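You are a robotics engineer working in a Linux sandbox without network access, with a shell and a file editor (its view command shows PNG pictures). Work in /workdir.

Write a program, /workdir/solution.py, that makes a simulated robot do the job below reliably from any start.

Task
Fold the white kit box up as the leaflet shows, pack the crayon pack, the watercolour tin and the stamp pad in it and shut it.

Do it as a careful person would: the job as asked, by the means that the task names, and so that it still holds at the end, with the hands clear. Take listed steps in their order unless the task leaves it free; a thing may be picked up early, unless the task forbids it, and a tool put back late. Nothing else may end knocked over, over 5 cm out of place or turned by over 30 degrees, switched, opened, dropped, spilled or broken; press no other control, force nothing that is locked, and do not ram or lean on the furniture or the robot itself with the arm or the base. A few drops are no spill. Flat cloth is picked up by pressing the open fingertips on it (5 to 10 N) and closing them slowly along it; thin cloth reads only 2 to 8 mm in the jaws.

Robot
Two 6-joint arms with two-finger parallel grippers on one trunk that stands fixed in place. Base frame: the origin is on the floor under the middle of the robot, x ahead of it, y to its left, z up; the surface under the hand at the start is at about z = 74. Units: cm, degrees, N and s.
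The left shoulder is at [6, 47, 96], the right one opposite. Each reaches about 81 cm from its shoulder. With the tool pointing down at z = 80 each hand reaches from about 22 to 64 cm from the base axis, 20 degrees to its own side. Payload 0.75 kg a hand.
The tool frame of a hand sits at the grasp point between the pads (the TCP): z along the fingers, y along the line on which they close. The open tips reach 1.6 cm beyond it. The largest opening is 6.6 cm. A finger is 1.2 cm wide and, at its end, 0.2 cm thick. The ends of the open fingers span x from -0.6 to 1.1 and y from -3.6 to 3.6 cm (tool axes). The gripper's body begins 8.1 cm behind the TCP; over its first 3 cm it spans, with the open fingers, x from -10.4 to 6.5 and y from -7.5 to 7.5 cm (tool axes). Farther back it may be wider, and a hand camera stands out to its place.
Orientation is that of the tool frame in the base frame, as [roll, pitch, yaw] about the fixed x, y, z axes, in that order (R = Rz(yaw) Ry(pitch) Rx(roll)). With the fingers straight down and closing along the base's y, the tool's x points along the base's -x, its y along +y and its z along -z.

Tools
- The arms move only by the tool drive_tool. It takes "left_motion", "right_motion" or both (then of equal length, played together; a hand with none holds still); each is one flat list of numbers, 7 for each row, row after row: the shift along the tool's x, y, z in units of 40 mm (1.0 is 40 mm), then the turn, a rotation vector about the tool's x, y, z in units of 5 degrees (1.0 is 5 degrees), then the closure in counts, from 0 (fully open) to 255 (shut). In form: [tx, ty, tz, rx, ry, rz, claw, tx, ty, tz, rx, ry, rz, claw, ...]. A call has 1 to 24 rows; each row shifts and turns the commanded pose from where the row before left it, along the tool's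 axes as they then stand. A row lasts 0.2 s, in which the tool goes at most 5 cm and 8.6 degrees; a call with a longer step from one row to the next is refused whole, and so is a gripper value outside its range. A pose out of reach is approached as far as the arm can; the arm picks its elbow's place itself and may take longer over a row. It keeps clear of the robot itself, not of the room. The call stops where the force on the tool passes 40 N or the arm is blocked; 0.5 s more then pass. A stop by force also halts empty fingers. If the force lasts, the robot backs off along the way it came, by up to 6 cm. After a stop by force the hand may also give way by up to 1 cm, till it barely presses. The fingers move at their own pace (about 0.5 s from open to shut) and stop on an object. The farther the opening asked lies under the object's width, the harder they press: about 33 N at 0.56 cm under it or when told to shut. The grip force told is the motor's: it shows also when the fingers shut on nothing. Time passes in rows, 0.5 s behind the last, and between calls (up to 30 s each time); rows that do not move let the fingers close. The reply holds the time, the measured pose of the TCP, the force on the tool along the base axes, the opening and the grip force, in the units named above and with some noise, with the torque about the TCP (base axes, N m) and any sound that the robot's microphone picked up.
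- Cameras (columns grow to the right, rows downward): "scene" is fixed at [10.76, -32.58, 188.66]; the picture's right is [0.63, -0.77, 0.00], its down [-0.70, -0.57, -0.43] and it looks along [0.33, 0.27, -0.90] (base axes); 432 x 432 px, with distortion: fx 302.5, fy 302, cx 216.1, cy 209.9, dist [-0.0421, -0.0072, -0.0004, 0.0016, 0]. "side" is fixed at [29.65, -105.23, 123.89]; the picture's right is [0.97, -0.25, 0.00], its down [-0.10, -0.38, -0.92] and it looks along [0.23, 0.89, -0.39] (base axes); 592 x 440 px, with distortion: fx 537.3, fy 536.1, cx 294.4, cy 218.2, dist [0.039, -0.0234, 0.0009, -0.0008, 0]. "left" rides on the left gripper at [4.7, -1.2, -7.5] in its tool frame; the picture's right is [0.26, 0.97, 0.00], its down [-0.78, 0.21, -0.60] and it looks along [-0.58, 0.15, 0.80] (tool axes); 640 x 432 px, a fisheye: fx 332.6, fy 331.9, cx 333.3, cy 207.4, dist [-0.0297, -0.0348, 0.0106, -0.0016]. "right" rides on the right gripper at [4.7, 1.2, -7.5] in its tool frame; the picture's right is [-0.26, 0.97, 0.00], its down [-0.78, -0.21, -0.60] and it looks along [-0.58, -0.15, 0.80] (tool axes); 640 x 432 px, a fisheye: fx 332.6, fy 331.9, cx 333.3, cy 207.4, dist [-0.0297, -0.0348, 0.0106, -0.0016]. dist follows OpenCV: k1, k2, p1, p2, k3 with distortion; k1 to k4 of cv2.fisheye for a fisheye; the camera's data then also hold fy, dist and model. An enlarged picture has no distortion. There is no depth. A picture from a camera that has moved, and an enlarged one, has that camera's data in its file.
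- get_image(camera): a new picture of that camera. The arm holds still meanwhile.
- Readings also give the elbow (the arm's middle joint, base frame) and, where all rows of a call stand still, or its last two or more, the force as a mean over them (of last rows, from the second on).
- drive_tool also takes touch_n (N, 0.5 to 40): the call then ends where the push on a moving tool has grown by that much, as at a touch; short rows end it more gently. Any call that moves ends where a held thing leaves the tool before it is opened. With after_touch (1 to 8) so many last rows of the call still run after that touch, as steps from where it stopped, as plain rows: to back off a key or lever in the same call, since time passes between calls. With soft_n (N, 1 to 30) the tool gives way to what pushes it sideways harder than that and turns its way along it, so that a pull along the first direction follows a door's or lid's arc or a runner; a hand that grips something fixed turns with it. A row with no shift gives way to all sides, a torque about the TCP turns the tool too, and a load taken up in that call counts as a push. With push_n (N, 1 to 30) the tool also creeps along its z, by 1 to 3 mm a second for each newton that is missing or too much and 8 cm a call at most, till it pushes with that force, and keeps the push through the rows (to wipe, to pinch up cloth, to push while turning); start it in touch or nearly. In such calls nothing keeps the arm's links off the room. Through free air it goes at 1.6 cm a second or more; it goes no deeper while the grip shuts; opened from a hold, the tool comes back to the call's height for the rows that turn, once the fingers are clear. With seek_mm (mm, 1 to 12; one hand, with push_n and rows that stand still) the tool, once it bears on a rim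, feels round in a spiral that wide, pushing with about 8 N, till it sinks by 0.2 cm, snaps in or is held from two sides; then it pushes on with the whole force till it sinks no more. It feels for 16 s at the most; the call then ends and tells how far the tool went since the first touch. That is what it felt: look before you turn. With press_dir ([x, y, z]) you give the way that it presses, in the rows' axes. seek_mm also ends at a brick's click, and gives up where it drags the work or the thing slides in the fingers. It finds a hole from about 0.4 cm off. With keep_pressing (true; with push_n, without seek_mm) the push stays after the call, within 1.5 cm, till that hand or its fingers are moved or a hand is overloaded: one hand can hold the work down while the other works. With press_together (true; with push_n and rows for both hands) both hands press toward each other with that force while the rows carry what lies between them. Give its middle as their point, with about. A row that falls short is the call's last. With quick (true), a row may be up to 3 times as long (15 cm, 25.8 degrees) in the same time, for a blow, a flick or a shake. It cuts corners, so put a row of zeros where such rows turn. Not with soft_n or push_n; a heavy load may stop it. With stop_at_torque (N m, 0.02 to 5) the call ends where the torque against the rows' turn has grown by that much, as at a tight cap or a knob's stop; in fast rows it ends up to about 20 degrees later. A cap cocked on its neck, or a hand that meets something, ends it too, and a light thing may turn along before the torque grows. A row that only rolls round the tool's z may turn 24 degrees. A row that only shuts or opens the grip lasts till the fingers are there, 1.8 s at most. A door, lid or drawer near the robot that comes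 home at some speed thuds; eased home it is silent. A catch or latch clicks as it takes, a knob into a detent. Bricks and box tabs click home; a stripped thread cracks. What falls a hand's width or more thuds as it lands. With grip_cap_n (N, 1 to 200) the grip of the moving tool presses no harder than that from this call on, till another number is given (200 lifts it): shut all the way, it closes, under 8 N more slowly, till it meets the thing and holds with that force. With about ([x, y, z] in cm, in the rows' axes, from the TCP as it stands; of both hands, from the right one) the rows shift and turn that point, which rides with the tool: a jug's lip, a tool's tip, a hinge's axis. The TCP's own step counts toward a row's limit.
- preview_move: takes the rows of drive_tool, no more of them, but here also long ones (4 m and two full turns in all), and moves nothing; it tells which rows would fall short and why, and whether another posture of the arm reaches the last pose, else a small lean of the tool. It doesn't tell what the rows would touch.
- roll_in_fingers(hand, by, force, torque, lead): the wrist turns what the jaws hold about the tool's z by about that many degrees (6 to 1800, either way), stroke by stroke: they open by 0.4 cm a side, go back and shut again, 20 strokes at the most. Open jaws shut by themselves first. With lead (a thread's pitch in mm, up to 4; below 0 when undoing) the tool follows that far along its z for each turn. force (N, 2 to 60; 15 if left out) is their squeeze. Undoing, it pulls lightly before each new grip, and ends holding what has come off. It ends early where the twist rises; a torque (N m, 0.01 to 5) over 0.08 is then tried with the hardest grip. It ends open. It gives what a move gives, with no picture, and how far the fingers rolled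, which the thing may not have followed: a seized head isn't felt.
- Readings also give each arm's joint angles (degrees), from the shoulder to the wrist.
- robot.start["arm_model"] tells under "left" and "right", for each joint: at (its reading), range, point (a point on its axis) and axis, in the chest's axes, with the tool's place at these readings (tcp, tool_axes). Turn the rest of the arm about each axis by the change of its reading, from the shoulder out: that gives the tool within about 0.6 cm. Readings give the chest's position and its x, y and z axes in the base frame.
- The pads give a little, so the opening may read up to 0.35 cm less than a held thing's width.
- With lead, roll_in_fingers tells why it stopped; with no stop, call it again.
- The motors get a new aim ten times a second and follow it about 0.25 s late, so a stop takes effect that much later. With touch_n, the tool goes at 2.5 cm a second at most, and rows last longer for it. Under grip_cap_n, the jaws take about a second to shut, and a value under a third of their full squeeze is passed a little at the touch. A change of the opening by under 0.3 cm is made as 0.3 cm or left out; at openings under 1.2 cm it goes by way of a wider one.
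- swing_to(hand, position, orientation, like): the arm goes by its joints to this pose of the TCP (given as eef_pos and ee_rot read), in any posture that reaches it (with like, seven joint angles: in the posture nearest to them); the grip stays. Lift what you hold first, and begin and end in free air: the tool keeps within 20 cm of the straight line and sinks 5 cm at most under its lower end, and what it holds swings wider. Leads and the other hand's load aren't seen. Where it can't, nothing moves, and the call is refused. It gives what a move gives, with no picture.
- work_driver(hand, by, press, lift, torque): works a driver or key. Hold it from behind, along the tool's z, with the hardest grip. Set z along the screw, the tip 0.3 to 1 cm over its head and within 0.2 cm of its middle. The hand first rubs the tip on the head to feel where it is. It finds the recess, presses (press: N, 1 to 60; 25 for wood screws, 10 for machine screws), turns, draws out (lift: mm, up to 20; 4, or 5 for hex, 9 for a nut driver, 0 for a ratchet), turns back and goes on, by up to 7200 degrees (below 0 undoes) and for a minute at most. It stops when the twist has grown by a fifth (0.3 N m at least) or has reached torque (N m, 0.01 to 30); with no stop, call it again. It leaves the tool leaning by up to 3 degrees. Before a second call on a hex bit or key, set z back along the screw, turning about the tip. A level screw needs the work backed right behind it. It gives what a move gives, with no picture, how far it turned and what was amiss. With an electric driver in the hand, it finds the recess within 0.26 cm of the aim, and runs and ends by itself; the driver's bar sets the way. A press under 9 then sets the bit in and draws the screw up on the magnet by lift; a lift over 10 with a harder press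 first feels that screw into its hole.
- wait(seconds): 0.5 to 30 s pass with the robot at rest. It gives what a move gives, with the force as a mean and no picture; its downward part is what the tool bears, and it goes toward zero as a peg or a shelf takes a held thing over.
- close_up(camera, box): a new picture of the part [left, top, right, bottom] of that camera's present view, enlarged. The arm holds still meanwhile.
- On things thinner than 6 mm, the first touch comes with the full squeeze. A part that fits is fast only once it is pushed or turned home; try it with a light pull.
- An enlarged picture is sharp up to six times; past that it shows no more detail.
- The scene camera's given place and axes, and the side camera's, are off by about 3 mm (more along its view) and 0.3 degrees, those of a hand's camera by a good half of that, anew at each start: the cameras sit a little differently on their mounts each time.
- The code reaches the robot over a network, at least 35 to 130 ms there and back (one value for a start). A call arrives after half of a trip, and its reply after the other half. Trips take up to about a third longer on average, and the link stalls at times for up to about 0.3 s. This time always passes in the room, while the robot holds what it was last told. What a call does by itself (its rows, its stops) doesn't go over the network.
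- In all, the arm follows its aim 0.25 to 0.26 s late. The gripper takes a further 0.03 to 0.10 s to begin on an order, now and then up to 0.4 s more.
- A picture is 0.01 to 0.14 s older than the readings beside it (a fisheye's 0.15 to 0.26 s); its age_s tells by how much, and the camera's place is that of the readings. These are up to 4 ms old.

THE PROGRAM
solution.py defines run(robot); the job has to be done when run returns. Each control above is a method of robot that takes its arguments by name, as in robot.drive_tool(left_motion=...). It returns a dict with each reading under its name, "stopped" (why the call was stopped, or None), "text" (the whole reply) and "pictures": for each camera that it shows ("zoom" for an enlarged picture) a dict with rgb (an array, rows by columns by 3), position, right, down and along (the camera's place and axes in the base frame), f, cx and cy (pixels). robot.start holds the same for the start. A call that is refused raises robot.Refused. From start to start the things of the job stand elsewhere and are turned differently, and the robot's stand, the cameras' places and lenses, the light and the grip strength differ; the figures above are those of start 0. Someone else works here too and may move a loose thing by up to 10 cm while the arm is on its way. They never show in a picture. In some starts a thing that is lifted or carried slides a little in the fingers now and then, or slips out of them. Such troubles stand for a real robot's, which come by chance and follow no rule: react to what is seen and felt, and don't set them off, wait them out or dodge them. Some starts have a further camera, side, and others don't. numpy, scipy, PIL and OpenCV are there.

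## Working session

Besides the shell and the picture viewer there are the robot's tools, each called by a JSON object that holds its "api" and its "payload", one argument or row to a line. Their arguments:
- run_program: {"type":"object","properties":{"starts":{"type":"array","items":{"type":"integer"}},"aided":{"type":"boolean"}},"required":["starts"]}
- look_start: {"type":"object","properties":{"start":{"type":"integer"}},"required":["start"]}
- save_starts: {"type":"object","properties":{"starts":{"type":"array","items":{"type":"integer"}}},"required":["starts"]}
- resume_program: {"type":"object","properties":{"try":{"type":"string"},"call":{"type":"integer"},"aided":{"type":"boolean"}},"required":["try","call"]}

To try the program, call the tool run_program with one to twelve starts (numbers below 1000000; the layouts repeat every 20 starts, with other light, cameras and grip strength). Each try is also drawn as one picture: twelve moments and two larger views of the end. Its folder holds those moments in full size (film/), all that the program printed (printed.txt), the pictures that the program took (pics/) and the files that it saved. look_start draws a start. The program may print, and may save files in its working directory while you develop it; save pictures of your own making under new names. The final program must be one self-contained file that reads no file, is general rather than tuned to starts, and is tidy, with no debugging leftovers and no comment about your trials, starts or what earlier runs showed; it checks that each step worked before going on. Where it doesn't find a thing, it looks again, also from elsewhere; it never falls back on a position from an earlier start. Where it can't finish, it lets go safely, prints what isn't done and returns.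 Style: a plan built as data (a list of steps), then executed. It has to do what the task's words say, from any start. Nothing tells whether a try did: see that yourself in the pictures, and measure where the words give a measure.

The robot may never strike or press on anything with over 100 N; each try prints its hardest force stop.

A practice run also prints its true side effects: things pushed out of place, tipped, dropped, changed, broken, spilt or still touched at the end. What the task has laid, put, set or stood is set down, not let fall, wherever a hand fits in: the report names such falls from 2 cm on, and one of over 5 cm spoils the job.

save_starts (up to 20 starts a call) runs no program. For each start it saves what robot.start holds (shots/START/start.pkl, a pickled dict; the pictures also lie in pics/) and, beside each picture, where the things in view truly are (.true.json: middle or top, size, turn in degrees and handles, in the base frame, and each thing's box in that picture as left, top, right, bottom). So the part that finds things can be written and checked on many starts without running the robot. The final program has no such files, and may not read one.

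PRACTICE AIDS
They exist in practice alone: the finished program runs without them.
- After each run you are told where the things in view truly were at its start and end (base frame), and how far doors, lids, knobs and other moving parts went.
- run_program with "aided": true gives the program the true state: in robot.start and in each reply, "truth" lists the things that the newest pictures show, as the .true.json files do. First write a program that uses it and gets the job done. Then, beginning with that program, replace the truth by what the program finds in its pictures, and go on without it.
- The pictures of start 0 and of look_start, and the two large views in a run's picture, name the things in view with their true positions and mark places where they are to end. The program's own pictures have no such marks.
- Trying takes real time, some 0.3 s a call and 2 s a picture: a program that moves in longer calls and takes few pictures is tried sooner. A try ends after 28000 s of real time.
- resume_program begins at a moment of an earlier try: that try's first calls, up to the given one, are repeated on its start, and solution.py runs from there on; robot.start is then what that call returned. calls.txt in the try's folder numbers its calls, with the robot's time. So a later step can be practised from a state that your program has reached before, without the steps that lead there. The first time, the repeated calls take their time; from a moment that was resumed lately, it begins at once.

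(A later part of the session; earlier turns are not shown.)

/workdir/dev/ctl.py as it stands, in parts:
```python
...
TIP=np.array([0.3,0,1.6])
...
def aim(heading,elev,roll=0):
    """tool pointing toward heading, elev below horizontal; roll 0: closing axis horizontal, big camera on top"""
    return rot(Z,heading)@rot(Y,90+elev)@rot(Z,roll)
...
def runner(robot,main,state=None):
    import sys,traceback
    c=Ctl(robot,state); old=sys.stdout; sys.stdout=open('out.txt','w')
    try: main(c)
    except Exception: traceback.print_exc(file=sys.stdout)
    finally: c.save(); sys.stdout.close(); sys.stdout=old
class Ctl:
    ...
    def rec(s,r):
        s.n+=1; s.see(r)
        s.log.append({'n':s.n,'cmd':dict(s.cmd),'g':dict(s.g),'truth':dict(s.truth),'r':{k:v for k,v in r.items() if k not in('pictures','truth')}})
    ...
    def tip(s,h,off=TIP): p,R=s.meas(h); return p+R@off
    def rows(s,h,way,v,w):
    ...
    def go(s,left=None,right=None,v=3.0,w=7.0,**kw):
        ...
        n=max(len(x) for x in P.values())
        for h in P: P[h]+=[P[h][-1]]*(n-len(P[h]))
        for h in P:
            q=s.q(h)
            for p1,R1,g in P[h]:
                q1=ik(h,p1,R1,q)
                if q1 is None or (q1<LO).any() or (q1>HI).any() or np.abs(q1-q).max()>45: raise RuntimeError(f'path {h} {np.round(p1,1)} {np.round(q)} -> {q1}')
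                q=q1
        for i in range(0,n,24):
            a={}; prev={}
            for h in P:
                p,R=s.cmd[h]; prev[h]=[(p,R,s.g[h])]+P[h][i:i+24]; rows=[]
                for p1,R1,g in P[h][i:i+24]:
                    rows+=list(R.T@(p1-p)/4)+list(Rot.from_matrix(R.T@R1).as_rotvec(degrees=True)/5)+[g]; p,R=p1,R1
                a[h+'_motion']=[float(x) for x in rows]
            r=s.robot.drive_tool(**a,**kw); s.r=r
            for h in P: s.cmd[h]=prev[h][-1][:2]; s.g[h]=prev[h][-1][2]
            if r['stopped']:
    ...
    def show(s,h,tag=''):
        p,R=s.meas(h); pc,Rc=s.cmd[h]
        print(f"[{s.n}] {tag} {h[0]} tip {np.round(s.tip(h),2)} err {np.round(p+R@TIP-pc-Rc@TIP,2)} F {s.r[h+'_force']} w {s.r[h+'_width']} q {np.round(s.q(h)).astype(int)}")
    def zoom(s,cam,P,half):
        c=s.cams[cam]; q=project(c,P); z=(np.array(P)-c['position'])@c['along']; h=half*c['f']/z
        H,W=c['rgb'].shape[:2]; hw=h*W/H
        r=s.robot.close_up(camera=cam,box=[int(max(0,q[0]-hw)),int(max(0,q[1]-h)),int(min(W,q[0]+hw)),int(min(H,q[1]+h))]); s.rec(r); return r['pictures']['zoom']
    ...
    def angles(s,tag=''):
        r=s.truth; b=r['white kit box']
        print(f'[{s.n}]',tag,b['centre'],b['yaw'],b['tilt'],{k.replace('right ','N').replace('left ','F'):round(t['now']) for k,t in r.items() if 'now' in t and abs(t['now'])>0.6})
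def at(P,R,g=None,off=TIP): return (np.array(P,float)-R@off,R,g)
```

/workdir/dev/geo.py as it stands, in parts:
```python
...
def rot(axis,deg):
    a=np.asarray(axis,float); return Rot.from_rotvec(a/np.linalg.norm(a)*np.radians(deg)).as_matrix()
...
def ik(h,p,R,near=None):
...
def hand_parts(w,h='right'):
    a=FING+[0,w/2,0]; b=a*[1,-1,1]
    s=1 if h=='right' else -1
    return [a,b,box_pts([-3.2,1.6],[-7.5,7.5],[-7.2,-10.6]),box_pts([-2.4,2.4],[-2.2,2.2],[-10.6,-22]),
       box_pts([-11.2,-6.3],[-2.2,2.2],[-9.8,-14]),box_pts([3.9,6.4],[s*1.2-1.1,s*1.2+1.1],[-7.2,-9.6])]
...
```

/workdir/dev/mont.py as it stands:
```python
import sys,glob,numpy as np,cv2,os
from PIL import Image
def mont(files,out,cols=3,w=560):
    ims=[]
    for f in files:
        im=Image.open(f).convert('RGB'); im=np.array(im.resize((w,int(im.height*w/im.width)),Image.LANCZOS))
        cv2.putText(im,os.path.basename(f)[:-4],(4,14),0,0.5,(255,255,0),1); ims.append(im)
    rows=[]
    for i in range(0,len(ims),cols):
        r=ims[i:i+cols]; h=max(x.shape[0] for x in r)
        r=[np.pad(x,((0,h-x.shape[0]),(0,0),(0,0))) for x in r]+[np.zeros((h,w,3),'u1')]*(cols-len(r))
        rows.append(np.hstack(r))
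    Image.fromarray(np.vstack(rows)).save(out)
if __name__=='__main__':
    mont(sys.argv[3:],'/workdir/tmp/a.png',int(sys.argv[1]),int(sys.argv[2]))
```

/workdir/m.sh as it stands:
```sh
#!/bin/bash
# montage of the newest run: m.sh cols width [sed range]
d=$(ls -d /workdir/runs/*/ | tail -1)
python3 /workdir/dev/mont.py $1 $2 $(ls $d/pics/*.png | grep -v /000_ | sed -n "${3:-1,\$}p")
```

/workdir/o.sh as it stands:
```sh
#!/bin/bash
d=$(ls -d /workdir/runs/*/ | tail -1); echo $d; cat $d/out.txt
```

```bash
cd /workdir; ./o.sh; ./m.sh 3 420
```

```text
/workdir/runs/007_start0/
11 [-15.85  -1.93   0.17] [-2.0, -6.9, 4.6]
12 [-15.81  -1.9    0.02] [-1.8, -7.1, 4.4]
13 [-1.579e+01 -1.860e+00  1.000e-02] [-1.9, -6.6, 6.3]
14 [-1.577e+01 -1.860e+00  1.000e-02] [-3.7, -10.1, 11.3]
15 [-15.74  -1.8   -0.03] [-6.1, -12.2, 14.5]
17 [-1.527e+01 -1.360e+00 -1.000e-02] [-9.9, -11.4, 13.1]
[18]  [46.2, -3.0, 74.1] -174.0 0 {}
19 [-14.7   -1.15  -0.02] [-13.2, -11.0, 15.1]
[20]  [46.2, -3.0, 74.1] -174.0 0 {}
21 [-1.333e+01 -1.230e+00 -1.000e-02] [-8.4, -7.1, 10.1]
[22]  [47.0, -2.7, 74.1] -171.0 0 {}
23 [-12.56  -1.17   0.02] [-9.9, -8.4, 9.2]
[24]  [47.8, -2.4, 74.1] -168.0 0 {}
25 [-12.49  -1.4    0.02] [-2.1, 6.0, 0.2]
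[26]  [47.8, -2.4, 74.1] -168.0 0 {}
27 [-12.46  -1.76   0.12] [-0.4, 6.7, -6.1]
[28]  [47.8, -2.4, 74.1] -168.0 0 {}
29 [-11.93  -2.07   1.22] [2.0, 5.0, -4.7]
[30]  [47.8, -2.4, 74.1] -168.0 0 {}
31 [-11.42  -2.38   1.91] [0.2, -0.5, -5.3]
[32]  [47.8, -2.4, 74.1] -168.0 0 {}
```

View /workdir/tmp/a.png

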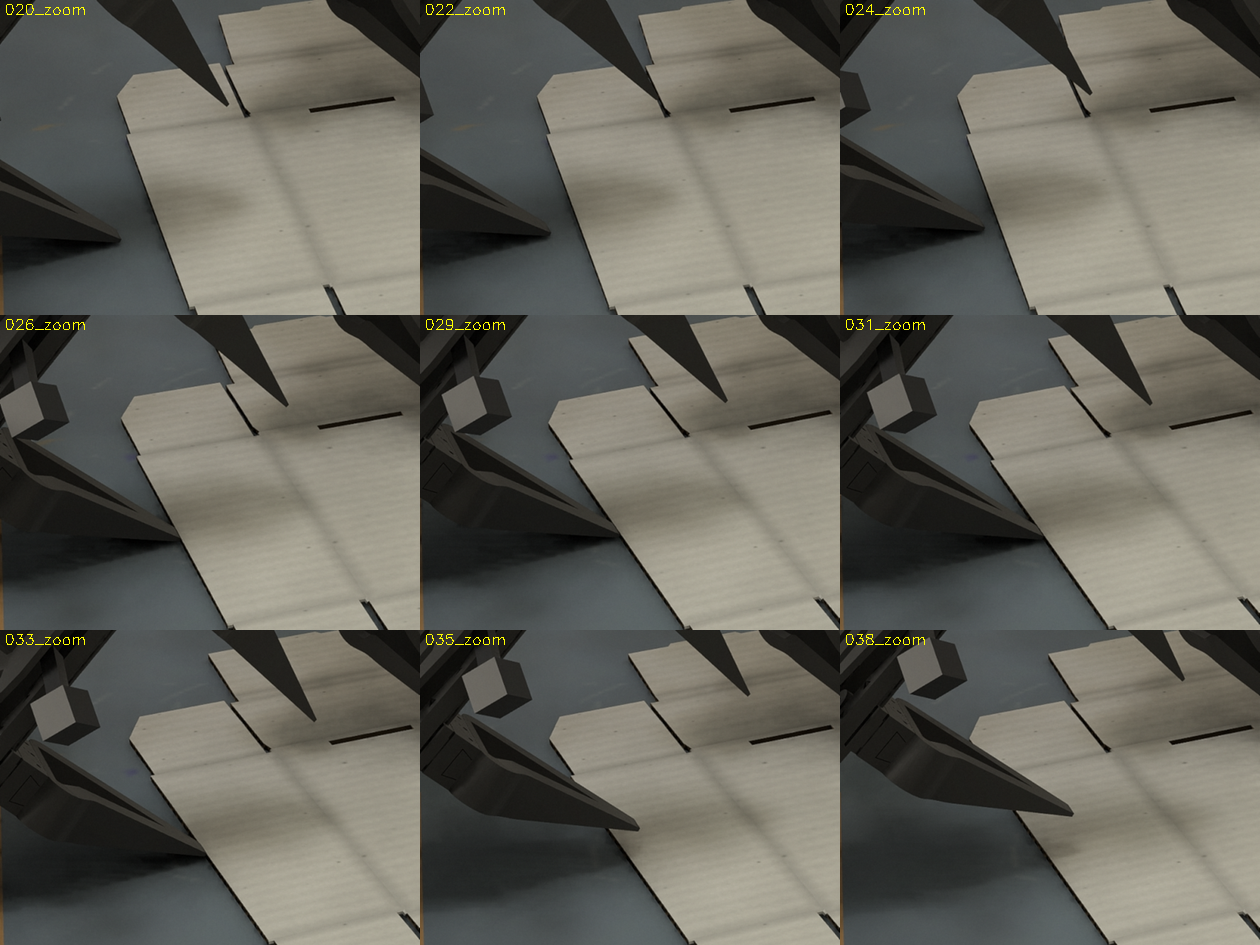

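```bash
cd /workdir; cat >> dev/ctl.py <<'E'
np.set_printoptions(suppress=True,linewidth=200)
def shift(c,h,d,g=None,**kw):
    p,R=c.cmd[h]; return c.go(**{h:[(p+np.array(d,float),R,g)]},**kw)
def settle(c,h,P,R,off=TIP,g=None,mask=(1,1,1),n=3,tol=0.12):
    c.go(**{h:[at(P,R,g,off)]})
    for i in range(n):
        e=(np.array(P)-c.tip(h,off))*mask
        if np.abs(e).max()<tol: break
        shift(c,h,e)
def land(c,h,off=TIP,extra=0.0,step=0.25,zmax=75.2):
    """step down till the tip stops following"""
    z=c.tip(h,off)[2]
    for i in range(20):
        shift(c,h,[0,0,-step]); z1=c.tip(h,off)[2]
        if z-z1<0.3*step and z1<zmax: break
        z=z1
    if extra: shift(c,h,[0,0,-extra])
    return z1
class Box:
    def __init__(s,c):
        b=c.truth['white kit box']; s.th=(b['yaw']+360)%360-180; s.B=rot(Z,s.th); s.o=np.array(b['centre'][:2]+[74.0])
    def __call__(s,u,v,z): return s.o+s.B@np.array([u,v,z],float)
    def loc(s,P): return np.round((P-s.o)@s.B,2)
    def d(s,u,v,z): return s.B@np.array([u,v,z],float)
E
cat > solution.py <<'E'
import sys; sys.path.insert(0,'/workdir/dev')
from ctl import *
def run(robot): runner(robot,main)
def main(c):
    W=Box(c); th=W.th
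    RR=aim(th,38,-90)
    off=np.array([0.3,3.3*np.sign(-RR[2,1]),1.6])
    c.go(right=[at(W(-16,-2,10),RR,0,off)])
    RL=aim(-55,55)
    c.go(left=[at(W(1,0,10),RL,0),at(W(1,0,1),RL,0)])
    land(c,'left',extra=0.7); c.show('left')
    def sh(): print(c.n,W.loc(c.tip('right',off)),c.r['right_force'])
    c.go(right=[at(W(-15.7,0,0.3),RR,0,off)]); land(c,'right',off); sh()
    c.zoom('side',W(-12,0,3),6)
    for du,dz in ((1,0),(1,0),(0.7,0),(0.5,0.5),(0.3,0.7),(0.2,0.7),(0.2,0.7),(0.5,1)):
        shift(c,'right',W.d(du,0,dz),v=0.4); sh()
        c.zoom('side',W(-12,0,3),6); c.angles()
E
```

```text
(no output)
```

{"api": "run_program", "payload": {
  "starts": [0],
  "aided": true
}}

```text
start 0: the program ran to its end; ended at 23 s after 26 calls; force stops 0; side effects: kit box is still touched; picture: runs/008_start0/film.png
truly, at the start (base frame, cm): white kit box middle [45.8, -2.5, 74.1], turned -174.0 degrees; crayon pack middle [33.3, 37.1, 75.4], turned -103.0 degrees; white kit box inside top [45.8, -2.6, 74.3], turned -174.0 degrees; watercolour tin middle [42.1, 34.5, 75.4], turned -108.0 degrees; stamp pad middle [50.9, 32.0, 75.5], turned -102.0 degrees; white kit box right side middle [33.8, -3.7, 74.1], turned to 0.0 degrees (shut 90.0, open 0.0); white kit box right front ear middle [32.7, 7.1, 74.1], turned to -0.0 degrees (shut 90.0, open 0.0); white kit box right back ear middle [34.8, -14.4, 74.1], turned to 0.0 degrees (shut 90.0, open 0.0); white kit box front wall middle [44.7, 8.3, 74.1], turned to -0.0 degrees (shut 90.0, open 0.0); white kit box wall top middle [44.4, 11.3, 74.1], turned to -0.0 degrees (shut 90.0, open 0.0); white kit box inner wall middle [44.1, 14.2, 74.1], turned to -0.0 degrees (shut 90.0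, open 0.0); white kit box back wall middle [46.8, -13.2, 74.1], turned to -0.0 degrees (shut 90.0, open 0.0); goods board middle [42.1, 34.5, 74.3], turned -106.0 degrees; white kit box right lid wing middle [36.9, -24.9, 74.1], turned to 0.0 degrees (shut 90.0, open 0.0); white kit box left side middle [57.8, -1.3, 74.1], turned to 0.0 degrees (shut 90.0, open 0.0); white kit box left front ear middle [56.7, 9.4, 74.1], turned to -0.0 degrees (shut 90.0, open 0.0)
truly, at the end (base frame, cm): white kit box middle [46.3, -3.1, 74.1], turned -174.0 degrees; crayon pack middle [33.3, 37.1, 75.4], turned -103.0 degrees; white kit box inside top [46.3, -3.3, 74.3], turned -174.0 degrees; watercolour tin middle [42.1, 34.5, 75.4], turned -108.0 degrees; stamp pad middle [50.9, 32.0, 75.5], turned -102.0 degrees; white kit box right side middle [34.3, -4.3, 74.2], turned to 0.0 degrees (shut 90.0, open 0.0); white kit box front wall middle [45.2, 7.7, 74.2], turned to 0.0 degrees (shut 90.0, open 0.0); white kit box right front ear middle [33.2, 6.4, 74.2], turned to 0.0 degrees (shut 90.0, open 0.0); white kit box back wall middle [47.3, -13.9, 74.1], turned to 0.0 degrees (shut 90.0, open 0.0); white kit box left side middle [58.3, -1.9, 74.2], turned to 0.0 degrees (shut 90.0, open 0.0); white kit box right back ear middle [35.3, -15.0, 74.2], turned to 0.0 degrees (shut 90.0, open 0.0); white kit box wall top middle [44.9, 10.7, 74.2], turned to -0.0 degrees (shut 90.0, open 0.0); white kit box left front ear middle [57.2, 8.8, 74.2], turned to 0.0 degrees (shut 90.0, open 0.0); white kit box inner wall middle [44.6, 13.6, 74.2], turned to -0.0 degrees (shut 90.0, open 0.0); white kit box left back ear middle [59.3, -12.6, 74.2], turned to 0.0 degrees (shut 90.0, open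 0.0); white kit box lid middle [48.4, -24.1, 74.2], turned to 0.0 degrees (shut 90.0, open 0.0)
truly, parts that move: white kit box right side turns from 90 (shut) to 0 (open) degrees: 0 at the start, 0 to 0 on the way, 0 at the end; white kit box right front ear turns from 90 (shut) to 0 (open) degrees: -0 at the start, -0 to -0 on the way, 0 at the end; white kit box right back ear turns from 90 (shut) to 0 (open) degrees: 0 at the start, 0 to 0 on the way, 0 at the end; white kit box front wall turns from 90 (shut) to 0 (open) degrees: -0 at the start, -0 to -0 on the way, 0 at the end; white kit box wall top turns from 90 (shut) to 0 (open) degrees: -0 at the start, -0 to -0 on the way, -0 at the end; white kit box inner wall turns from 90 (shut) to 0 (open) degrees: -0 at the start, -0 to -0 on the way, -0 at the end; white kit box back wall turns from 90 (shut) to 0 (open) degrees: -0 at the start, -0 to -0 on the way, 0 at the end; white kit box right lid wing turns from 90 (shut) to 0 (open) degrees: 0 at the start, 0 to 0 on the way, 0 at the end
```

```bash
cd /workdir; ./o.sh; ./m.sh 3 420
```

```text
/workdir/runs/008_start0/
[4]  l tip [47.06 -2.39 75.  ] err [0.27 0.   0.95] F [-8.9, 10.4, 11.2] w 6.58 q [ 49  52  72   9  21 -12]
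9 [-15.45  -0.     0.32] [-1.4, -5.0, 3.7]
11 [-14.64   0.22   0.37] [-2.1, -6.6, 3.8]
[12]  [46.1, -3.0, 74.1] -174.0 0 {}
13 [-13.73   0.09   0.32] [-1.9, -7.6, 3.7]
[14]  [46.2, -3.0, 74.1] -174.0 0 {}
15 [-13.     0.12   0.35] [-2.8, -7.5, 3.8]
[16]  [46.2, -3.0, 74.1] -174.0 0 {}
17 [-12.53   0.01   0.45] [-2.0, -6.8, 2.4]
[18]  [46.2, -3.1, 74.1] -174.0 0 {}
19 [-12.33  -0.27   0.4 ] [-0.9, -1.8, -0.7]
[20]  [46.2, -3.1, 74.1] -174.0 0 {}
21 [-12.24  -0.58   0.33] [-1.0, -1.7, -4.4]
[22]  [46.2, -3.1, 74.1] -174.0 0 {}
23 [-12.18  -0.6    0.64] [-1.4, 0.7, -7.5]
[24]  [46.2, -3.1, 74.1] -174.0 0 {}
25 [-12.18  -0.76   0.93] [-4.4, 0.5, -10.7]
[26]  [46.3, -3.1, 74.1] -174.0 0 {}
```

View /workdir/tmp/a.png

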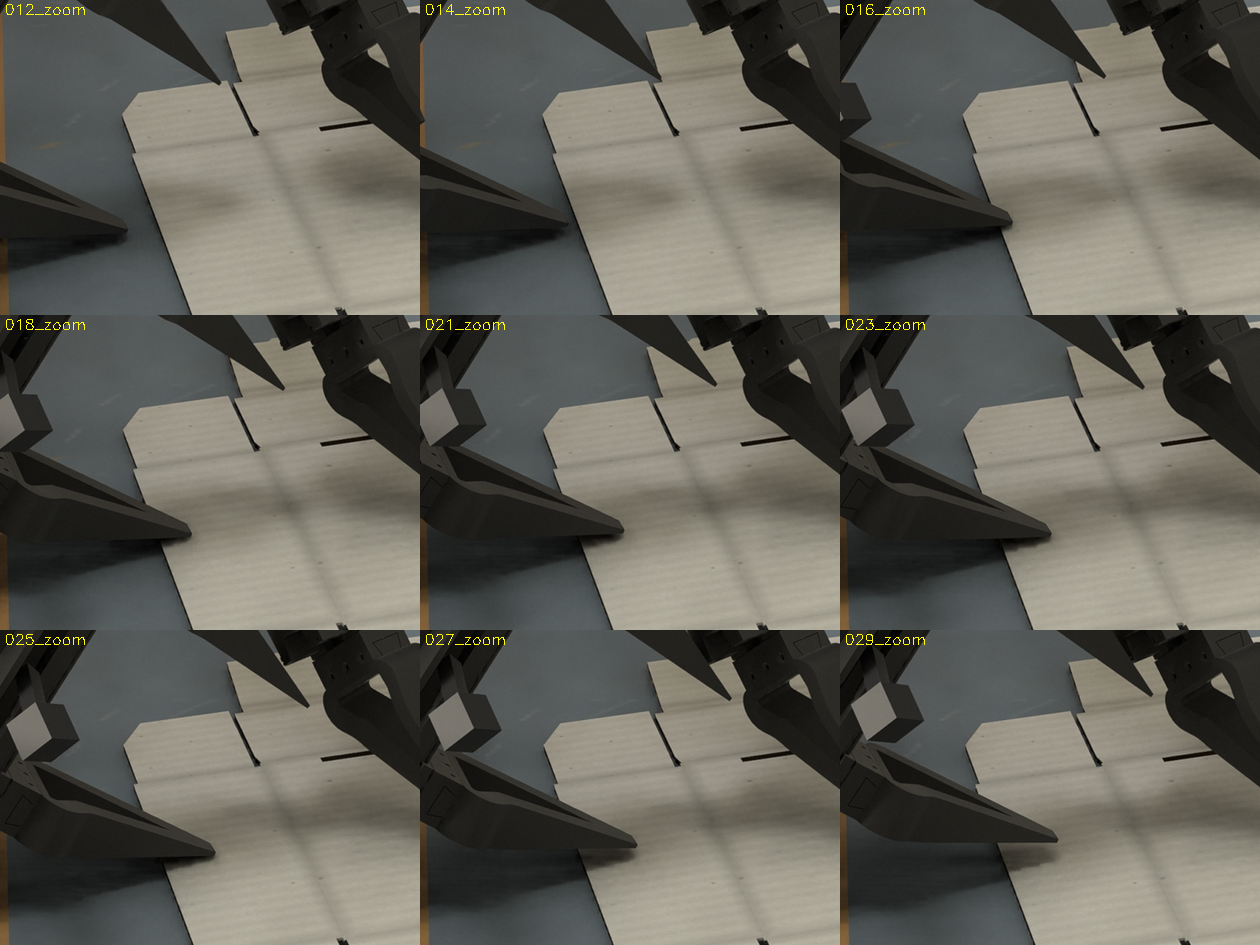

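```bash
cd /workdir; cat >> dev/geo.py <<'E'
_H={}
def hull(pts):
    H=ConvexHull(pts); E=set()
    for s in H.simplices:
        for i in range(3): E.add(tuple(sorted((s[i],s[(i+1)%3]))))
    S=[pts[a]+(pts[b]-pts[a])*t for a,b in E for t in np.linspace(0,1,max(2,int(np.linalg.norm(pts[a]-pts[b])/0.7)+1))]
    return np.unique(np.round(H.equations,5),axis=0),np.unique(np.round(S,2),axis=0)
def hand_hulls(w,h):
    k=(round(w,1),h)
    if k not in _H: _H[k]=[hull(p) for p in hand_parts(k[0],h)]
    return _H[k]
PARTS=['f+','f-','body','wrist','d405','cam']
def pts_to_hand(P,h,p,R,w):
    L=(P-p)@R; return [float((L@E[:,:3].T+E[:,3]).max(1).min()) for E,S in hand_hulls(w,h)]
def hand_pts(h,p,R,w): return np.vstack([S for E,S in hand_hulls(w,h)])@R.T+p
def clearance(L,Rr):
    a=pts_to_hand(hand_pts('right',*Rr),'left',*L); b=pts_to_hand(hand_pts('left',*L),'right',*Rr)
    return round(min(min(a),min(b)),1),PARTS[int(np.argmin(a))],PARTS[int(np.argmin(b))]
def width(g): return 6.6*(1-g/255)
E
python3 - <<'E'
s=open('/workdir/dev/ctl.py').read()
i=s.index('def land('); j=s.index('class Box')
s=s[:i]+'''def land(c,h,off=TIP,extra=0.0,step=0.2,zmax=75.2):
    """step down till the tip stops following"""
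    zs=[c.tip(h,off)[2]]
    for i in range(24):
        shift(c,h,[0,0,-step]); zs.append(c.tip(h,off)[2])
        if len(zs)>3 and zs[-4]-zs[-1]<0.16 and zs[-1]<zmax: break
    print('  land',h,np.round(np.array(zs)-74,2),c.r[h+'_force'])
    if extra: shift(c,h,[0,0,-extra])
    return zs[-1]
'''+s[j:]
s=s.replace("""        for i in range(0,n,24):
            a={}; prev={}""","""        st=lambda h,i:(P[h][i][0],P[h][i][1],width(P[h][i][2])) if h in P else (*s.cmd[h],width(s.g[h]))
        cl=min(clearance(st('left',i),st('right',i)) for i in sorted(set(list(range(0,n,2))+[n-1])))
        if cl[0]<1.2: print('  CLOSE',s.n+1,cl)
        for i in range(0,n,24):
            a={}; prev={}""")
open('/workdir/dev/ctl.py','w').write(s)
E
python3 - <<'E'
import sys; sys.path.insert(0,'/workdir/dev')
from ctl import *
B=rot(Z,6); o=np.array([45.8,-2.5,74]); W=lambda u,v,z:o+B@np.array([u,v,z])
RR=aim(6,38,-90); off=np.array([0.3,3.3*np.sign(-RR[2,1]),1.6])
for u in (1,4,7):
  for hd in (-55,-75,-90):
    L=at(W(u,0,0),aim(hd,50)); print(u,hd,np.round(ik('left',*L[:2])) if ik('left',*L[:2]) is not None else None,[clearance((*L[:2],6.6),(*at(W(uu,0,z),RR,0,off)[:2],6.6)) for uu,z in((-14,0),(-11,3))])
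E
sed -i 's/RL=aim(-55,55)/RL=aim(-80,45)/; s/W(1,0,10)/W(3,0,10)/; s/W(1,0,1)/W(3,0,1)/; s/extra=0.7/extra=0.3/' solution.py
```

```text
1 -55 [ 49.  52.  78.  19.  11. -23.] [(1.7, 'body', 'f-'), (-0.8, 'body', 'f-')]
1 -75 [ 44.  54.  72.  49.  26. -71.] [(3.3, 'body', 'f-'), (0.7, 'body', 'f-')]
1 -90 [ 41.  59.  63.  48.  40. -82.] [(4.1, 'body', 'f-'), (2.1, 'body', 'f-')]
4 -55 [ 47.  55.  71.  21.  15. -27.] [(3.7, 'body', 'f-'), (1.4, 'body', 'f-')]
4 -75 [ 42.  58.  65.  45.  30. -67.] [(5.5, 'body', 'f-'), (2.6, 'body', 'f-')]
4 -90 [ 39.  63.  53.  45.  45. -78.] [(6.2, 'body', 'f-'), (3.3, 'body', 'f-')]
7 -55 [ 44.  58.  64.  21.  20. -29.] [(6.3, 'body', 'f-'), (3.3, 'body', 'f-')]
7 -75 [ 39.  62.  55.  40.  35. -64.] [(7.5, 'body', 'f-'), (4.8, 'body', 'f-')]
7 -90 [ 37.  70.  40.  41.  52. -74.] [(9.2, 'body', 'f-'), (5.9, 'body', 'f-')]
```

{"api": "run_program", "payload": {
  "starts": [0],
  "aided": true
}}

```text
start 0: the program ran to its end; ended at 43 s after 51 calls; force stops 0; side effects: kit box is still touched; picture: runs/009_start0/film.png
truly, at the start (base frame, cm): white kit box middle [45.8, -2.5, 74.1], turned -174.0 degrees; crayon pack middle [33.3, 37.1, 75.4], turned -103.0 degrees; white kit box inside top [45.8, -2.6, 74.3], turned -174.0 degrees; watercolour tin middle [42.1, 34.5, 75.4], turned -108.0 degrees; stamp pad middle [50.9, 32.0, 75.5], turned -102.0 degrees; white kit box right side middle [33.8, -3.7, 74.1], turned to 0.0 degrees (shut 90.0, open 0.0); white kit box right front ear middle [32.7, 7.1, 74.1], turned to -0.0 degrees (shut 90.0, open 0.0); white kit box right back ear middle [34.8, -14.4, 74.1], turned to 0.0 degrees (shut 90.0, open 0.0); white kit box front wall middle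 [44.7, 8.3, 74.1], turned to -0.0 degrees (shut 90.0, open 0.0); white kit box wall top middle [44.4, 11.3, 74.1], turned to -0.0 degrees (shut 90.0, open 0.0); white kit box inner wall middle [44.1, 14.2, 74.1], turned to -0.0 degrees (shut 90.0, open 0.0); white kit box back wall middle [46.8, -13.2, 74.1], turned to -0.0 degrees (shut 90.0, open 0.0); goods board middle [42.1, 34.5, 74.3], turned -106.0 degrees; white kit box right lid wing middle [36.9, -24.9, 74.1], turned to 0.0 degrees (shut 90.0, open 0.0); white kit box left side middle [57.8, -1.3, 74.1], turned to 0.0 degrees (shut 90.0, open 0.0); white kit box left front ear middle [56.7, 9.4, 74.1], turned to -0.0 degrees (shut 90.0, open 0.0)
truly, at the end (base frame, cm): white kit box middle [46.4, -3.4, 74.1], turned -174.0 degrees; crayon pack middle [33.3, 37.1, 75.4], turned -103.0 degrees; white kit box inside top [46.4, -3.6, 74.3], turned -174.0 degrees; watercolour tin middle [42.1, 34.5, 75.4], turned -108.0 degrees; stamp pad middle [50.9, 32.0, 75.5], turned -102.0 degrees; white kit box right side middle [34.4, -4.6, 74.1], turned to 0.0 degrees (shut 90.0, open 0.0); white kit box left side middle [58.4, -2.2, 74.2], turned to 0.0 degrees (shut 90.0, open 0.0); white kit box right front ear middle [33.4, 6.1, 74.2], turned to 0.0 degrees (shut 90.0, open 0.0); white kit box back wall middle [47.5, -14.2, 74.1], turned to 0.0 degrees (shut 90.0, open 0.0); white kit box front wall middle [45.4, 7.4, 74.2], turned to 0.0 degrees (shut 90.0, open 0.0); white kit box right back ear middle [35.5, -15.3, 74.2], turned to 0.0 degrees (shut 90.0, open 0.0); white kit box left back ear middle [59.5, -12.9, 74.2], turned to 0.0 degrees (shut 90.0, open 0.0); white kit box left front ear middle [57.4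, 8.5, 74.2], turned to 0.0 degrees (shut 90.0, open 0.0); white kit box wall top middle [45.1, 10.3, 74.2], turned to -0.0 degrees (shut 90.0, open 0.0); white kit box inner wall middle [44.8, 13.2, 74.2], turned to -0.0 degrees (shut 90.0, open 0.0); white kit box lid middle [48.5, -24.4, 74.2], turned to -0.0 degrees (shut 90.0, open 0.0)
truly, parts that move: white kit box right side turns from 90 (shut) to 0 (open) degrees: 0 at the start, 0 to 0 on the way, 0 at the end; white kit box right front ear turns from 90 (shut) to 0 (open) degrees: -0 at the start, -0 to -0 on the way, 0 at the end; white kit box right back ear turns from 90 (shut) to 0 (open) degrees: 0 at the start, 0 to 0 on the way, 0 at the end; white kit box front wall turns from 90 (shut) to 0 (open) degrees: -0 at the start, -0 to -0 on the way, 0 at the end; white kit box wall top turns from 90 (shut) to 0 (open) degrees: -0 at the start, -0 to -0 on the way, -0 at the end; white kit box inner wall turns from 90 (shut) to 0 (open) degrees: -0 at the start, -0 to -0 on the way, -0 at the end; white kit box back wall turns from 90 (shut) to 0 (open) degrees: -0 at the start, -0 to -0 on the way, 0 at the end; white kit box right lid wing turns from 90 (shut) to 0 (open) degrees: 0 at the start, 0 to 0 on the way, 0 at the end
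```

```bash
cd /workdir; ./o.sh; ./m.sh 3 420
```

```text
/workdir/runs/009_start0/
  land left [1.39 1.38 1.38 1.37 1.37 1.36 1.36 1.35 1.35 1.35 1.36 1.37 1.37 1.38 1.37 1.37 1.37 1.39 1.41 1.41 1.39 1.39 1.39 1.39 1.4 ] [-5.1, 4.7, 27.3]
[27]  l tip [50.44 -3.6  75.4 ] err [ 1.66 -1.41  5.5 ] F [-7.2, 5.8, 27.8] w 6.58 q [ 40  59  65  66  30 -89]
  land right [1.   0.77 0.55 0.35 0.35 0.35 0.35] [-0.8, -4.5, 3.8]
34 [-15.46  -0.05   0.35] [-0.8, -4.5, 3.8]
36 [-14.62  -0.07   0.32] [-2.4, -6.0, 4.5]
[37]  [46.4, -3.4, 74.1] -174.0 0 {}
38 [-13.57   0.06   0.31] [-3.0, -6.9, 4.6]
[39]  [46.4, -3.4, 74.1] -174.0 0 {}
40 [-12.95   0.02   0.33] [-2.1, -5.3, 4.5]
[41]  [46.4, -3.4, 74.1] -174.0 0 {}
42 [-12.5   -0.11   0.39] [-2.9, -5.4, 3.3]
[43]  [46.4, -3.4, 74.1] -174.0 0 {}
44 [-12.3   -0.3    0.45] [-1.6, -3.7, -1.5]
[45]  [46.4, -3.4, 74.1] -174.0 0 {}
46 [-12.15  -0.58   0.38] [0.0, -1.0, -3.5]
[47]  [46.4, -3.4, 74.1] -174.0 0 {}
48 [-11.94  -0.58   1.07] [0.0, 1.9, -5.5]
[49]  [46.4, -3.4, 74.1] -174.0 0 {}
50 [-11.52  -0.6    1.9 ] [-0.5, -1.4, -4.9]
[51]  [46.4, -3.4, 74.1] -174.0 0 {}
```

View /workdir/tmp/a.png

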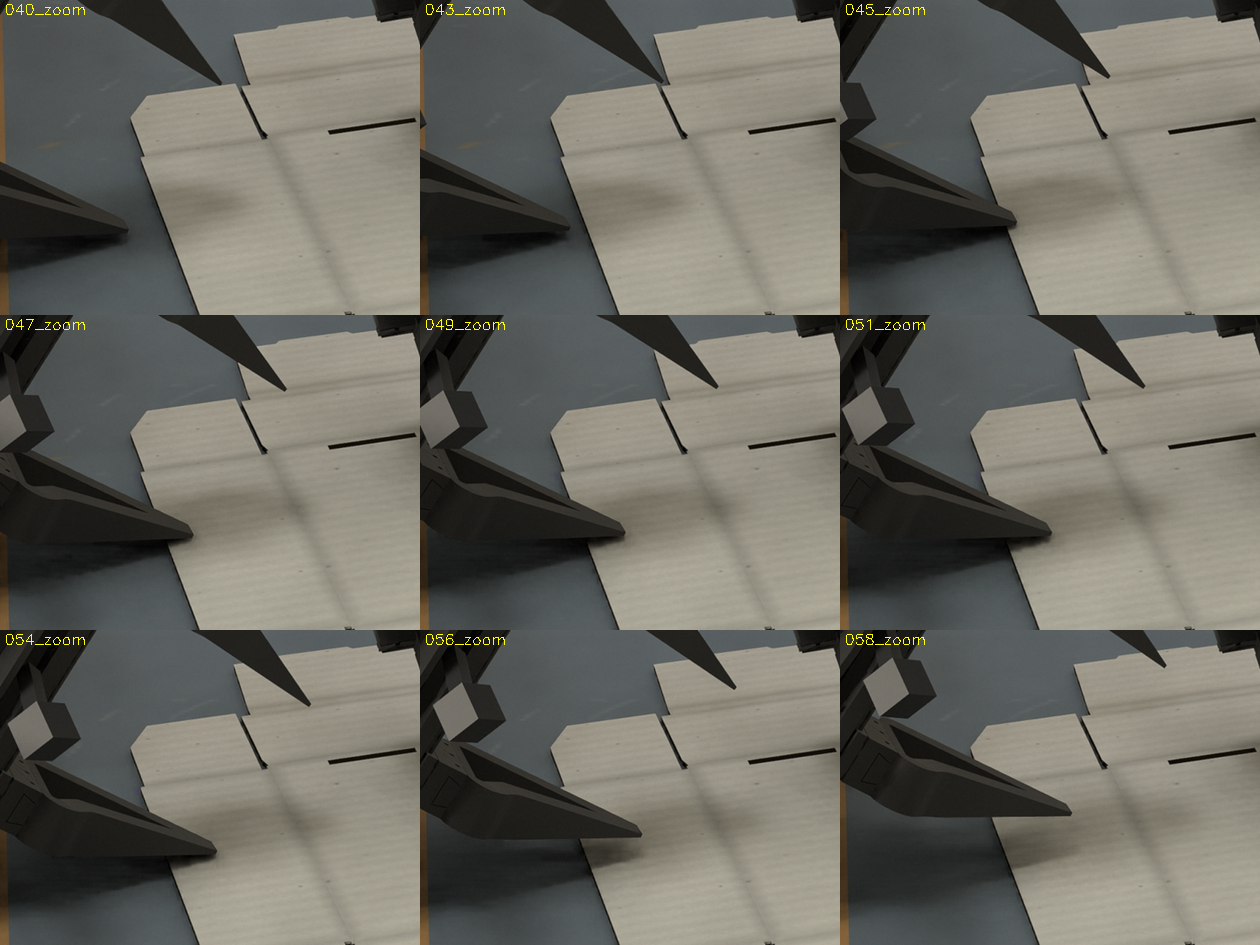

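```bash
cd /workdir; python3 - <<'E'
s=open('/workdir/dev/ctl.py').read()
i=s.index('def land('); j=s.index('class Box')
s=s[:i]+'''def land(c,h,off=TIP,extra=0.0,step=0.25,fz=7.0):
    """step down till the tip stops following"""
    zs=[c.tip(h,off)[2]]
    for i in range(24):
        shift(c,h,[0,0,-step]); zs.append(c.tip(h,off)[2])
        if zs[-2]-zs[-1]<0.35*step and c.r[h+'_force'][2]>fz: break
    print('  land',h,np.round(np.array(zs)-74,2),c.r[h+'_force'])
    if extra: shift(c,h,[0,0,-extra])
    return zs[-1]
def preview(c,h,way):
    p,R=c.cmd[h]; rows=[]
    for p1,R1,g in c.rows(h,way,30,60):
        rows+=list(R.T@(p1-p)/4)+list(Rot.from_matrix(R.T@R1).as_rotvec(degrees=True)/5)+[g]; p,R=p1,R1
    r=c.robot.preview_move(**{h+'_motion':[float(x) for x in rows]}); c.rec(r); return r['text']
'''+s[j:]
open('/workdir/dev/ctl.py','w').write(s)
E
cat > solution.py <<'E'
import sys; sys.path.insert(0,'/workdir/dev')
from ctl import *
def run(robot): runner(robot,main)
def main(c):
    W=Box(c); th=W.th
    RR=aim(th,46,-90)
    off=np.array([0.3,3.3*np.sign(-RR[2,1]),1.6])
    c.go(right=[at(W(-16,-2,10),RR,0,off)])
    print(preview(c,'right',[at(W(-15.7,0,-2),aim(th,38,-90),0,off)]))
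    RL=aim(-75,48)
    c.go(left=[at(W(3,0,10),RL,0),at(W(3,0,1.5),RL,0)])
    land(c,'left',extra=1.5); c.show('left')
    def sh(): print(c.n,W.loc(c.tip('right',off)),c.r['right_force'])
    c.go(right=[at(W(-15.5,0,0.3),RR,0,off)]); land(c,'right',off); sh()
    c.zoom('side',W(-12,0,3),6)
    for du,dz in ((1,0),(1,0),(0.7,0),(0.5,0.5),(0.3,0.7),(0.2,0.7),(0.2,0.7),(0.5,1)):
        shift(c,'right',W.d(du,0,dz),v=0.4); sh()
        c.zoom('side',W(-12,0,3),6); c.angles()
E
```

```text
(no output)
```

{"api": "run_program", "payload": {
  "starts": [0],
  "aided": true
}}

```text
start 0: the program ran to its end; ended at 25 s after 29 calls; force stops 0; side effects: kit box is still touched; picture: runs/010_start0/film.png
truly, at the start (base frame, cm): white kit box middle [45.8, -2.5, 74.1], turned -174.0 degrees; crayon pack middle [33.3, 37.1, 75.4], turned -103.0 degrees; white kit box inside top [45.8, -2.6, 74.3], turned -174.0 degrees; watercolour tin middle [42.1, 34.5, 75.4], turned -108.0 degrees; stamp pad middle [50.9, 32.0, 75.5], turned -102.0 degrees; white kit box right side middle [33.8, -3.7, 74.1], turned to 0.0 degrees (shut 90.0, open 0.0); white kit box right front ear middle [32.7, 7.1, 74.1], turned to -0.0 degrees (shut 90.0, open 0.0); white kit box right back ear middle [34.8, -14.4, 74.1], turned to 0.0 degrees (shut 90.0, open 0.0); white kit box front wall middle [44.7, 8.3, 74.1], turned to -0.0 degrees (shut 90.0, open 0.0); white kit box wall top middle [44.4, 11.3, 74.1], turned to -0.0 degrees (shut 90.0, open 0.0); white kit box inner wall middle [44.1, 14.2, 74.1], turned to -0.0 degrees (shut 90.0, open 0.0); white kit box back wall middle [46.8, -13.2, 74.1], turned to -0.0 degrees (shut 90.0, open 0.0); goods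 board middle [42.1, 34.5, 74.3], turned -106.0 degrees; white kit box right lid wing middle [36.9, -24.9, 74.1], turned to 0.0 degrees (shut 90.0, open 0.0); white kit box left side middle [57.8, -1.3, 74.1], turned to 0.0 degrees (shut 90.0, open 0.0); white kit box left front ear middle [56.7, 9.4, 74.1], turned to -0.0 degrees (shut 90.0, open 0.0)
truly, at the end (base frame, cm): white kit box middle [47.8, -3.1, 74.1], turned -175.0 degrees; crayon pack middle [33.3, 37.1, 75.4], turned -103.0 degrees; white kit box inside top [47.8, -3.2, 74.3], turned -175.0 degrees; watercolour tin middle [42.1, 34.5, 75.4], turned -108.0 degrees; stamp pad middle [50.9, 32.0, 75.5], turned -102.0 degrees; white kit box right side middle [35.8, -4.0, 74.2], turned to 0.4 degrees (shut 90.0, open 0.0); white kit box front wall middle [46.9, 7.7, 74.2], turned to 0.0 degrees (shut 90.0, open 0.0); white kit box right front ear middle [34.9, 6.7, 74.2], turned to 0.0 degrees (shut 90.0, open 0.0); white kit box left side middle [59.8, -2.1, 74.2], turned to 0.0 degrees (shut 90.0, open 0.0); white kit box back wall middle [48.7, -13.9, 74.2], turned to 0.0 degrees (shut 90.0, open 0.0); white kit box right back ear middle [36.6, -14.7, 74.2], turned to 0.0 degrees (shut 90.0, open 0.0); white kit box wall top middle [46.7, 10.7, 74.2], turned to 0.0 degrees (shut 90.0, open 0.0); white kit box left front ear middle [59.0, 8.6, 74.2], turned to 0.0 degrees (shut 90.0, open 0.0); white kit box inner wall middle [46.5, 13.6, 74.2], turned to -0.0 degrees (shut 90.0, open 0.0); white kit box left back ear middle [60.7, -12.8, 74.2], turned to 0.0 degrees (shut 90.0, open 0.0); white kit box lid middle [49.5, -24.1, 74.2], turned to -0.0 degrees (shut 90.0, open 0.0)
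truly, parts that move: white kit box right side turns from 90 (shut) to 0 (open) degrees: 0 at the start, 0 to 0.4 on the way, 0.4 at the end; white kit box right front ear turns from 90 (shut) to 0 (open) degrees: -0 at the start, -0 to -0 on the way, 0 at the end; white kit box right back ear turns from 90 (shut) to 0 (open) degrees: 0 at the start, 0 to 0 on the way, 0 at the end; white kit box front wall turns from 90 (shut) to 0 (open) degrees: -0 at the start, -0 to -0 on the way, 0 at the end; white kit box wall top turns from 90 (shut) to 0 (open) degrees: -0 at the start, -0 to -0 on the way, 0 at the end; white kit box inner wall turns from 90 (shut) to 0 (open) degrees: -0 at the start, -0 to -0 on the way, -0 at the end; white kit box back wall turns from 90 (shut) to 0 (open) degrees: -0 at the start, -0 to -0 on the way, 0 at the end; white kit box right lid wing turns from 90 (shut) to 0 (open) degrees: 0 at the start, 0 to 0 on the way, 0 at the end
```

```bash
cd /workdir; ./o.sh; ./m.sh 3 420
```

```text
/workdir/runs/010_start0/
right hand would fall short: row 1 (row 1: the arm would meet the robot's body; short by 1.5 cm and 1.0 degrees; another posture of the arm reaches the last pose)
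  land left [1.39 1.31 1.31] [-8.5, 8.2, 7.2]
[6]  l tip [49.08 -2.46 75.29] err [ 0.3  -0.27  1.79] F [-9.6, 11.4, 18.4] w 6.6 q [ 42  56  69  52  28 -73]
  land right [ 1.01  0.71  0.4   0.19 -0.   -0.01] [-4.2, -10.7, 9.2]
12 [-15.35   0.14  -0.01] [-4.2, -10.7, 9.2]
14 [-14.93   0.47  -0.03] [-5.1, -6.7, 4.4]
[15]  [46.2, -3.1, 74.1] -174.0 0 {}
16 [-13.99   0.67   0.  ] [-7.2, -6.9, 7.4]
[17]  [46.4, -3.1, 74.1] -174.0 0 {}
18 [-13.5    0.82  -0.02] [-8.6, -7.4, 7.5]
[19]  [46.9, -3.1, 74.1] -175.0 0 {}
20 [-13.11   0.63  -0.02] [-8.2, -8.2, 2.2]
[21]  [47.3, -3.1, 74.1] -175.0 0 {}
22 [-12.93   0.46  -0.  ] [-8.8, -4.0, 0.0]
[23]  [47.4, -3.1, 74.1] -175.0 0 {}
24 [-12.8    0.27   0.02] [-6.2, 0.0, -1.9]
[25]  [47.6, -3.1, 74.1] -176.0 0 {}
26 [-12.8   -0.03   0.01] [-5.5, 0.6, -6.3]
[27]  [47.6, -3.1, 74.1] -176.0 0 {}
28 [-11.71  -0.48   1.1 ] [0.4, -0.5, -4.5]
[29]  [47.8, -3.1, 74.1] -175.0 0 {}
```

View /workdir/tmp/a.png

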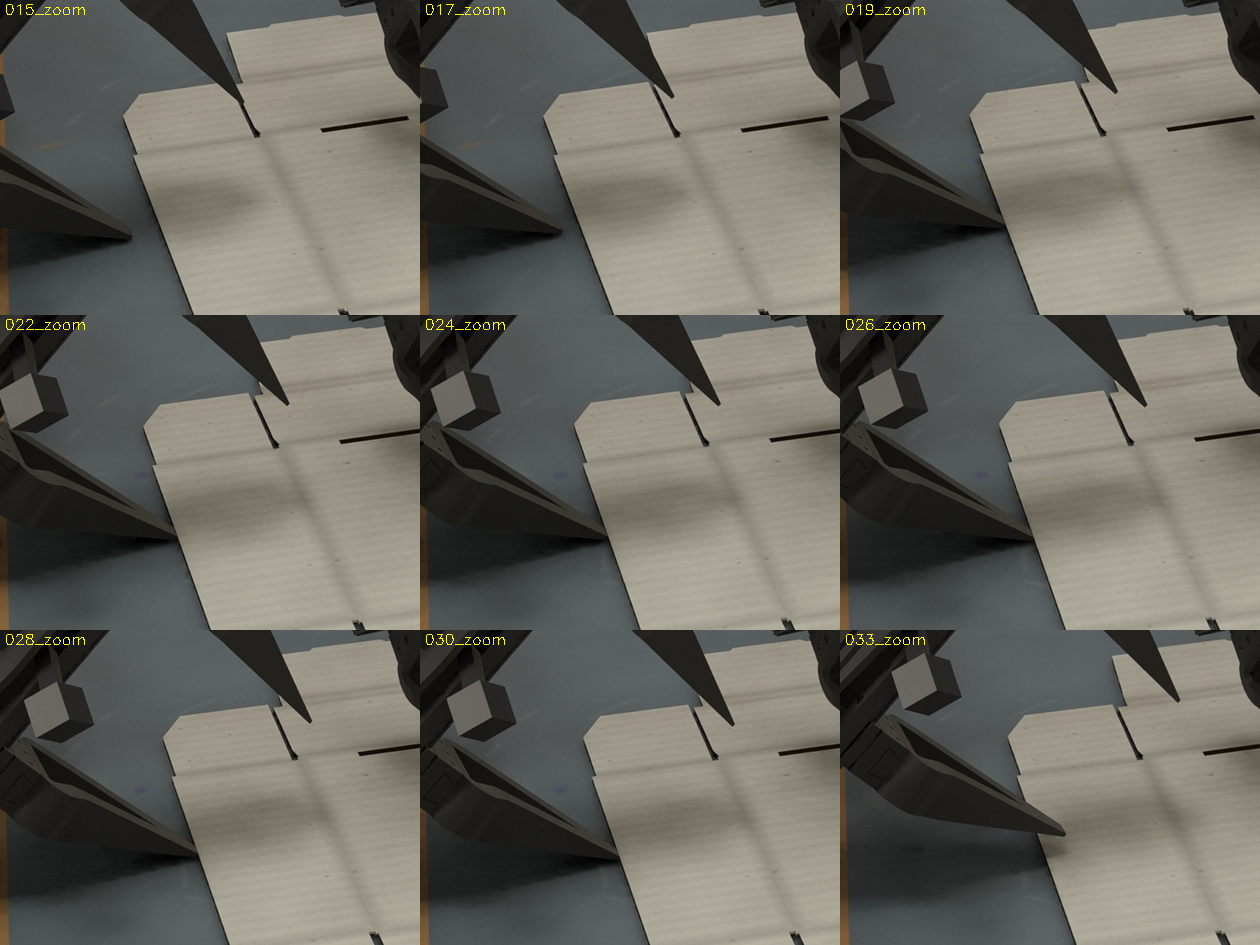

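```bash
cd /workdir
cat > solution.py <<'E'
import sys; sys.path.insert(0,'/workdir/dev')
from ctl import *
def run(robot): runner(robot,main)
def main(c):
    W=Box(c); th=W.th
    RR=aim(th,44,-90)
    off=np.array([0.3,3.3*np.sign(-RR[2,1]),1.6])
    c.go(right=[at(W(-16,-2,10),RR,0,off)])
    RL=aim(-45,45)
    c.go(left=[at(W(12.5,1,10),RL,255),at(W(12.5,1,1.5),RL,255)])
    land(c,'left',extra=2.0); c.show('left')
    def sh(): print(c.n,W.loc(c.tip('right',off)),c.r['right_force'])
    c.go(right=[at(W(-15.3,0,0.3),RR,0,off)]); land(c,'right',off); sh()
    c.zoom('side',W(-12,0,3),6)
    for du,dz in ((1,0),(1,0),(0.5,0.5),(0.3,0.7),(0.3,0.7),(0.3,0.5),(0.3,0.5),(0.5,1)):
        shift(c,'right',W.d(du,0,dz),v=0.4); sh()
        c.zoom('side',W(-12,0,3),6); c.angles()
E
```

```text
(no output)
```

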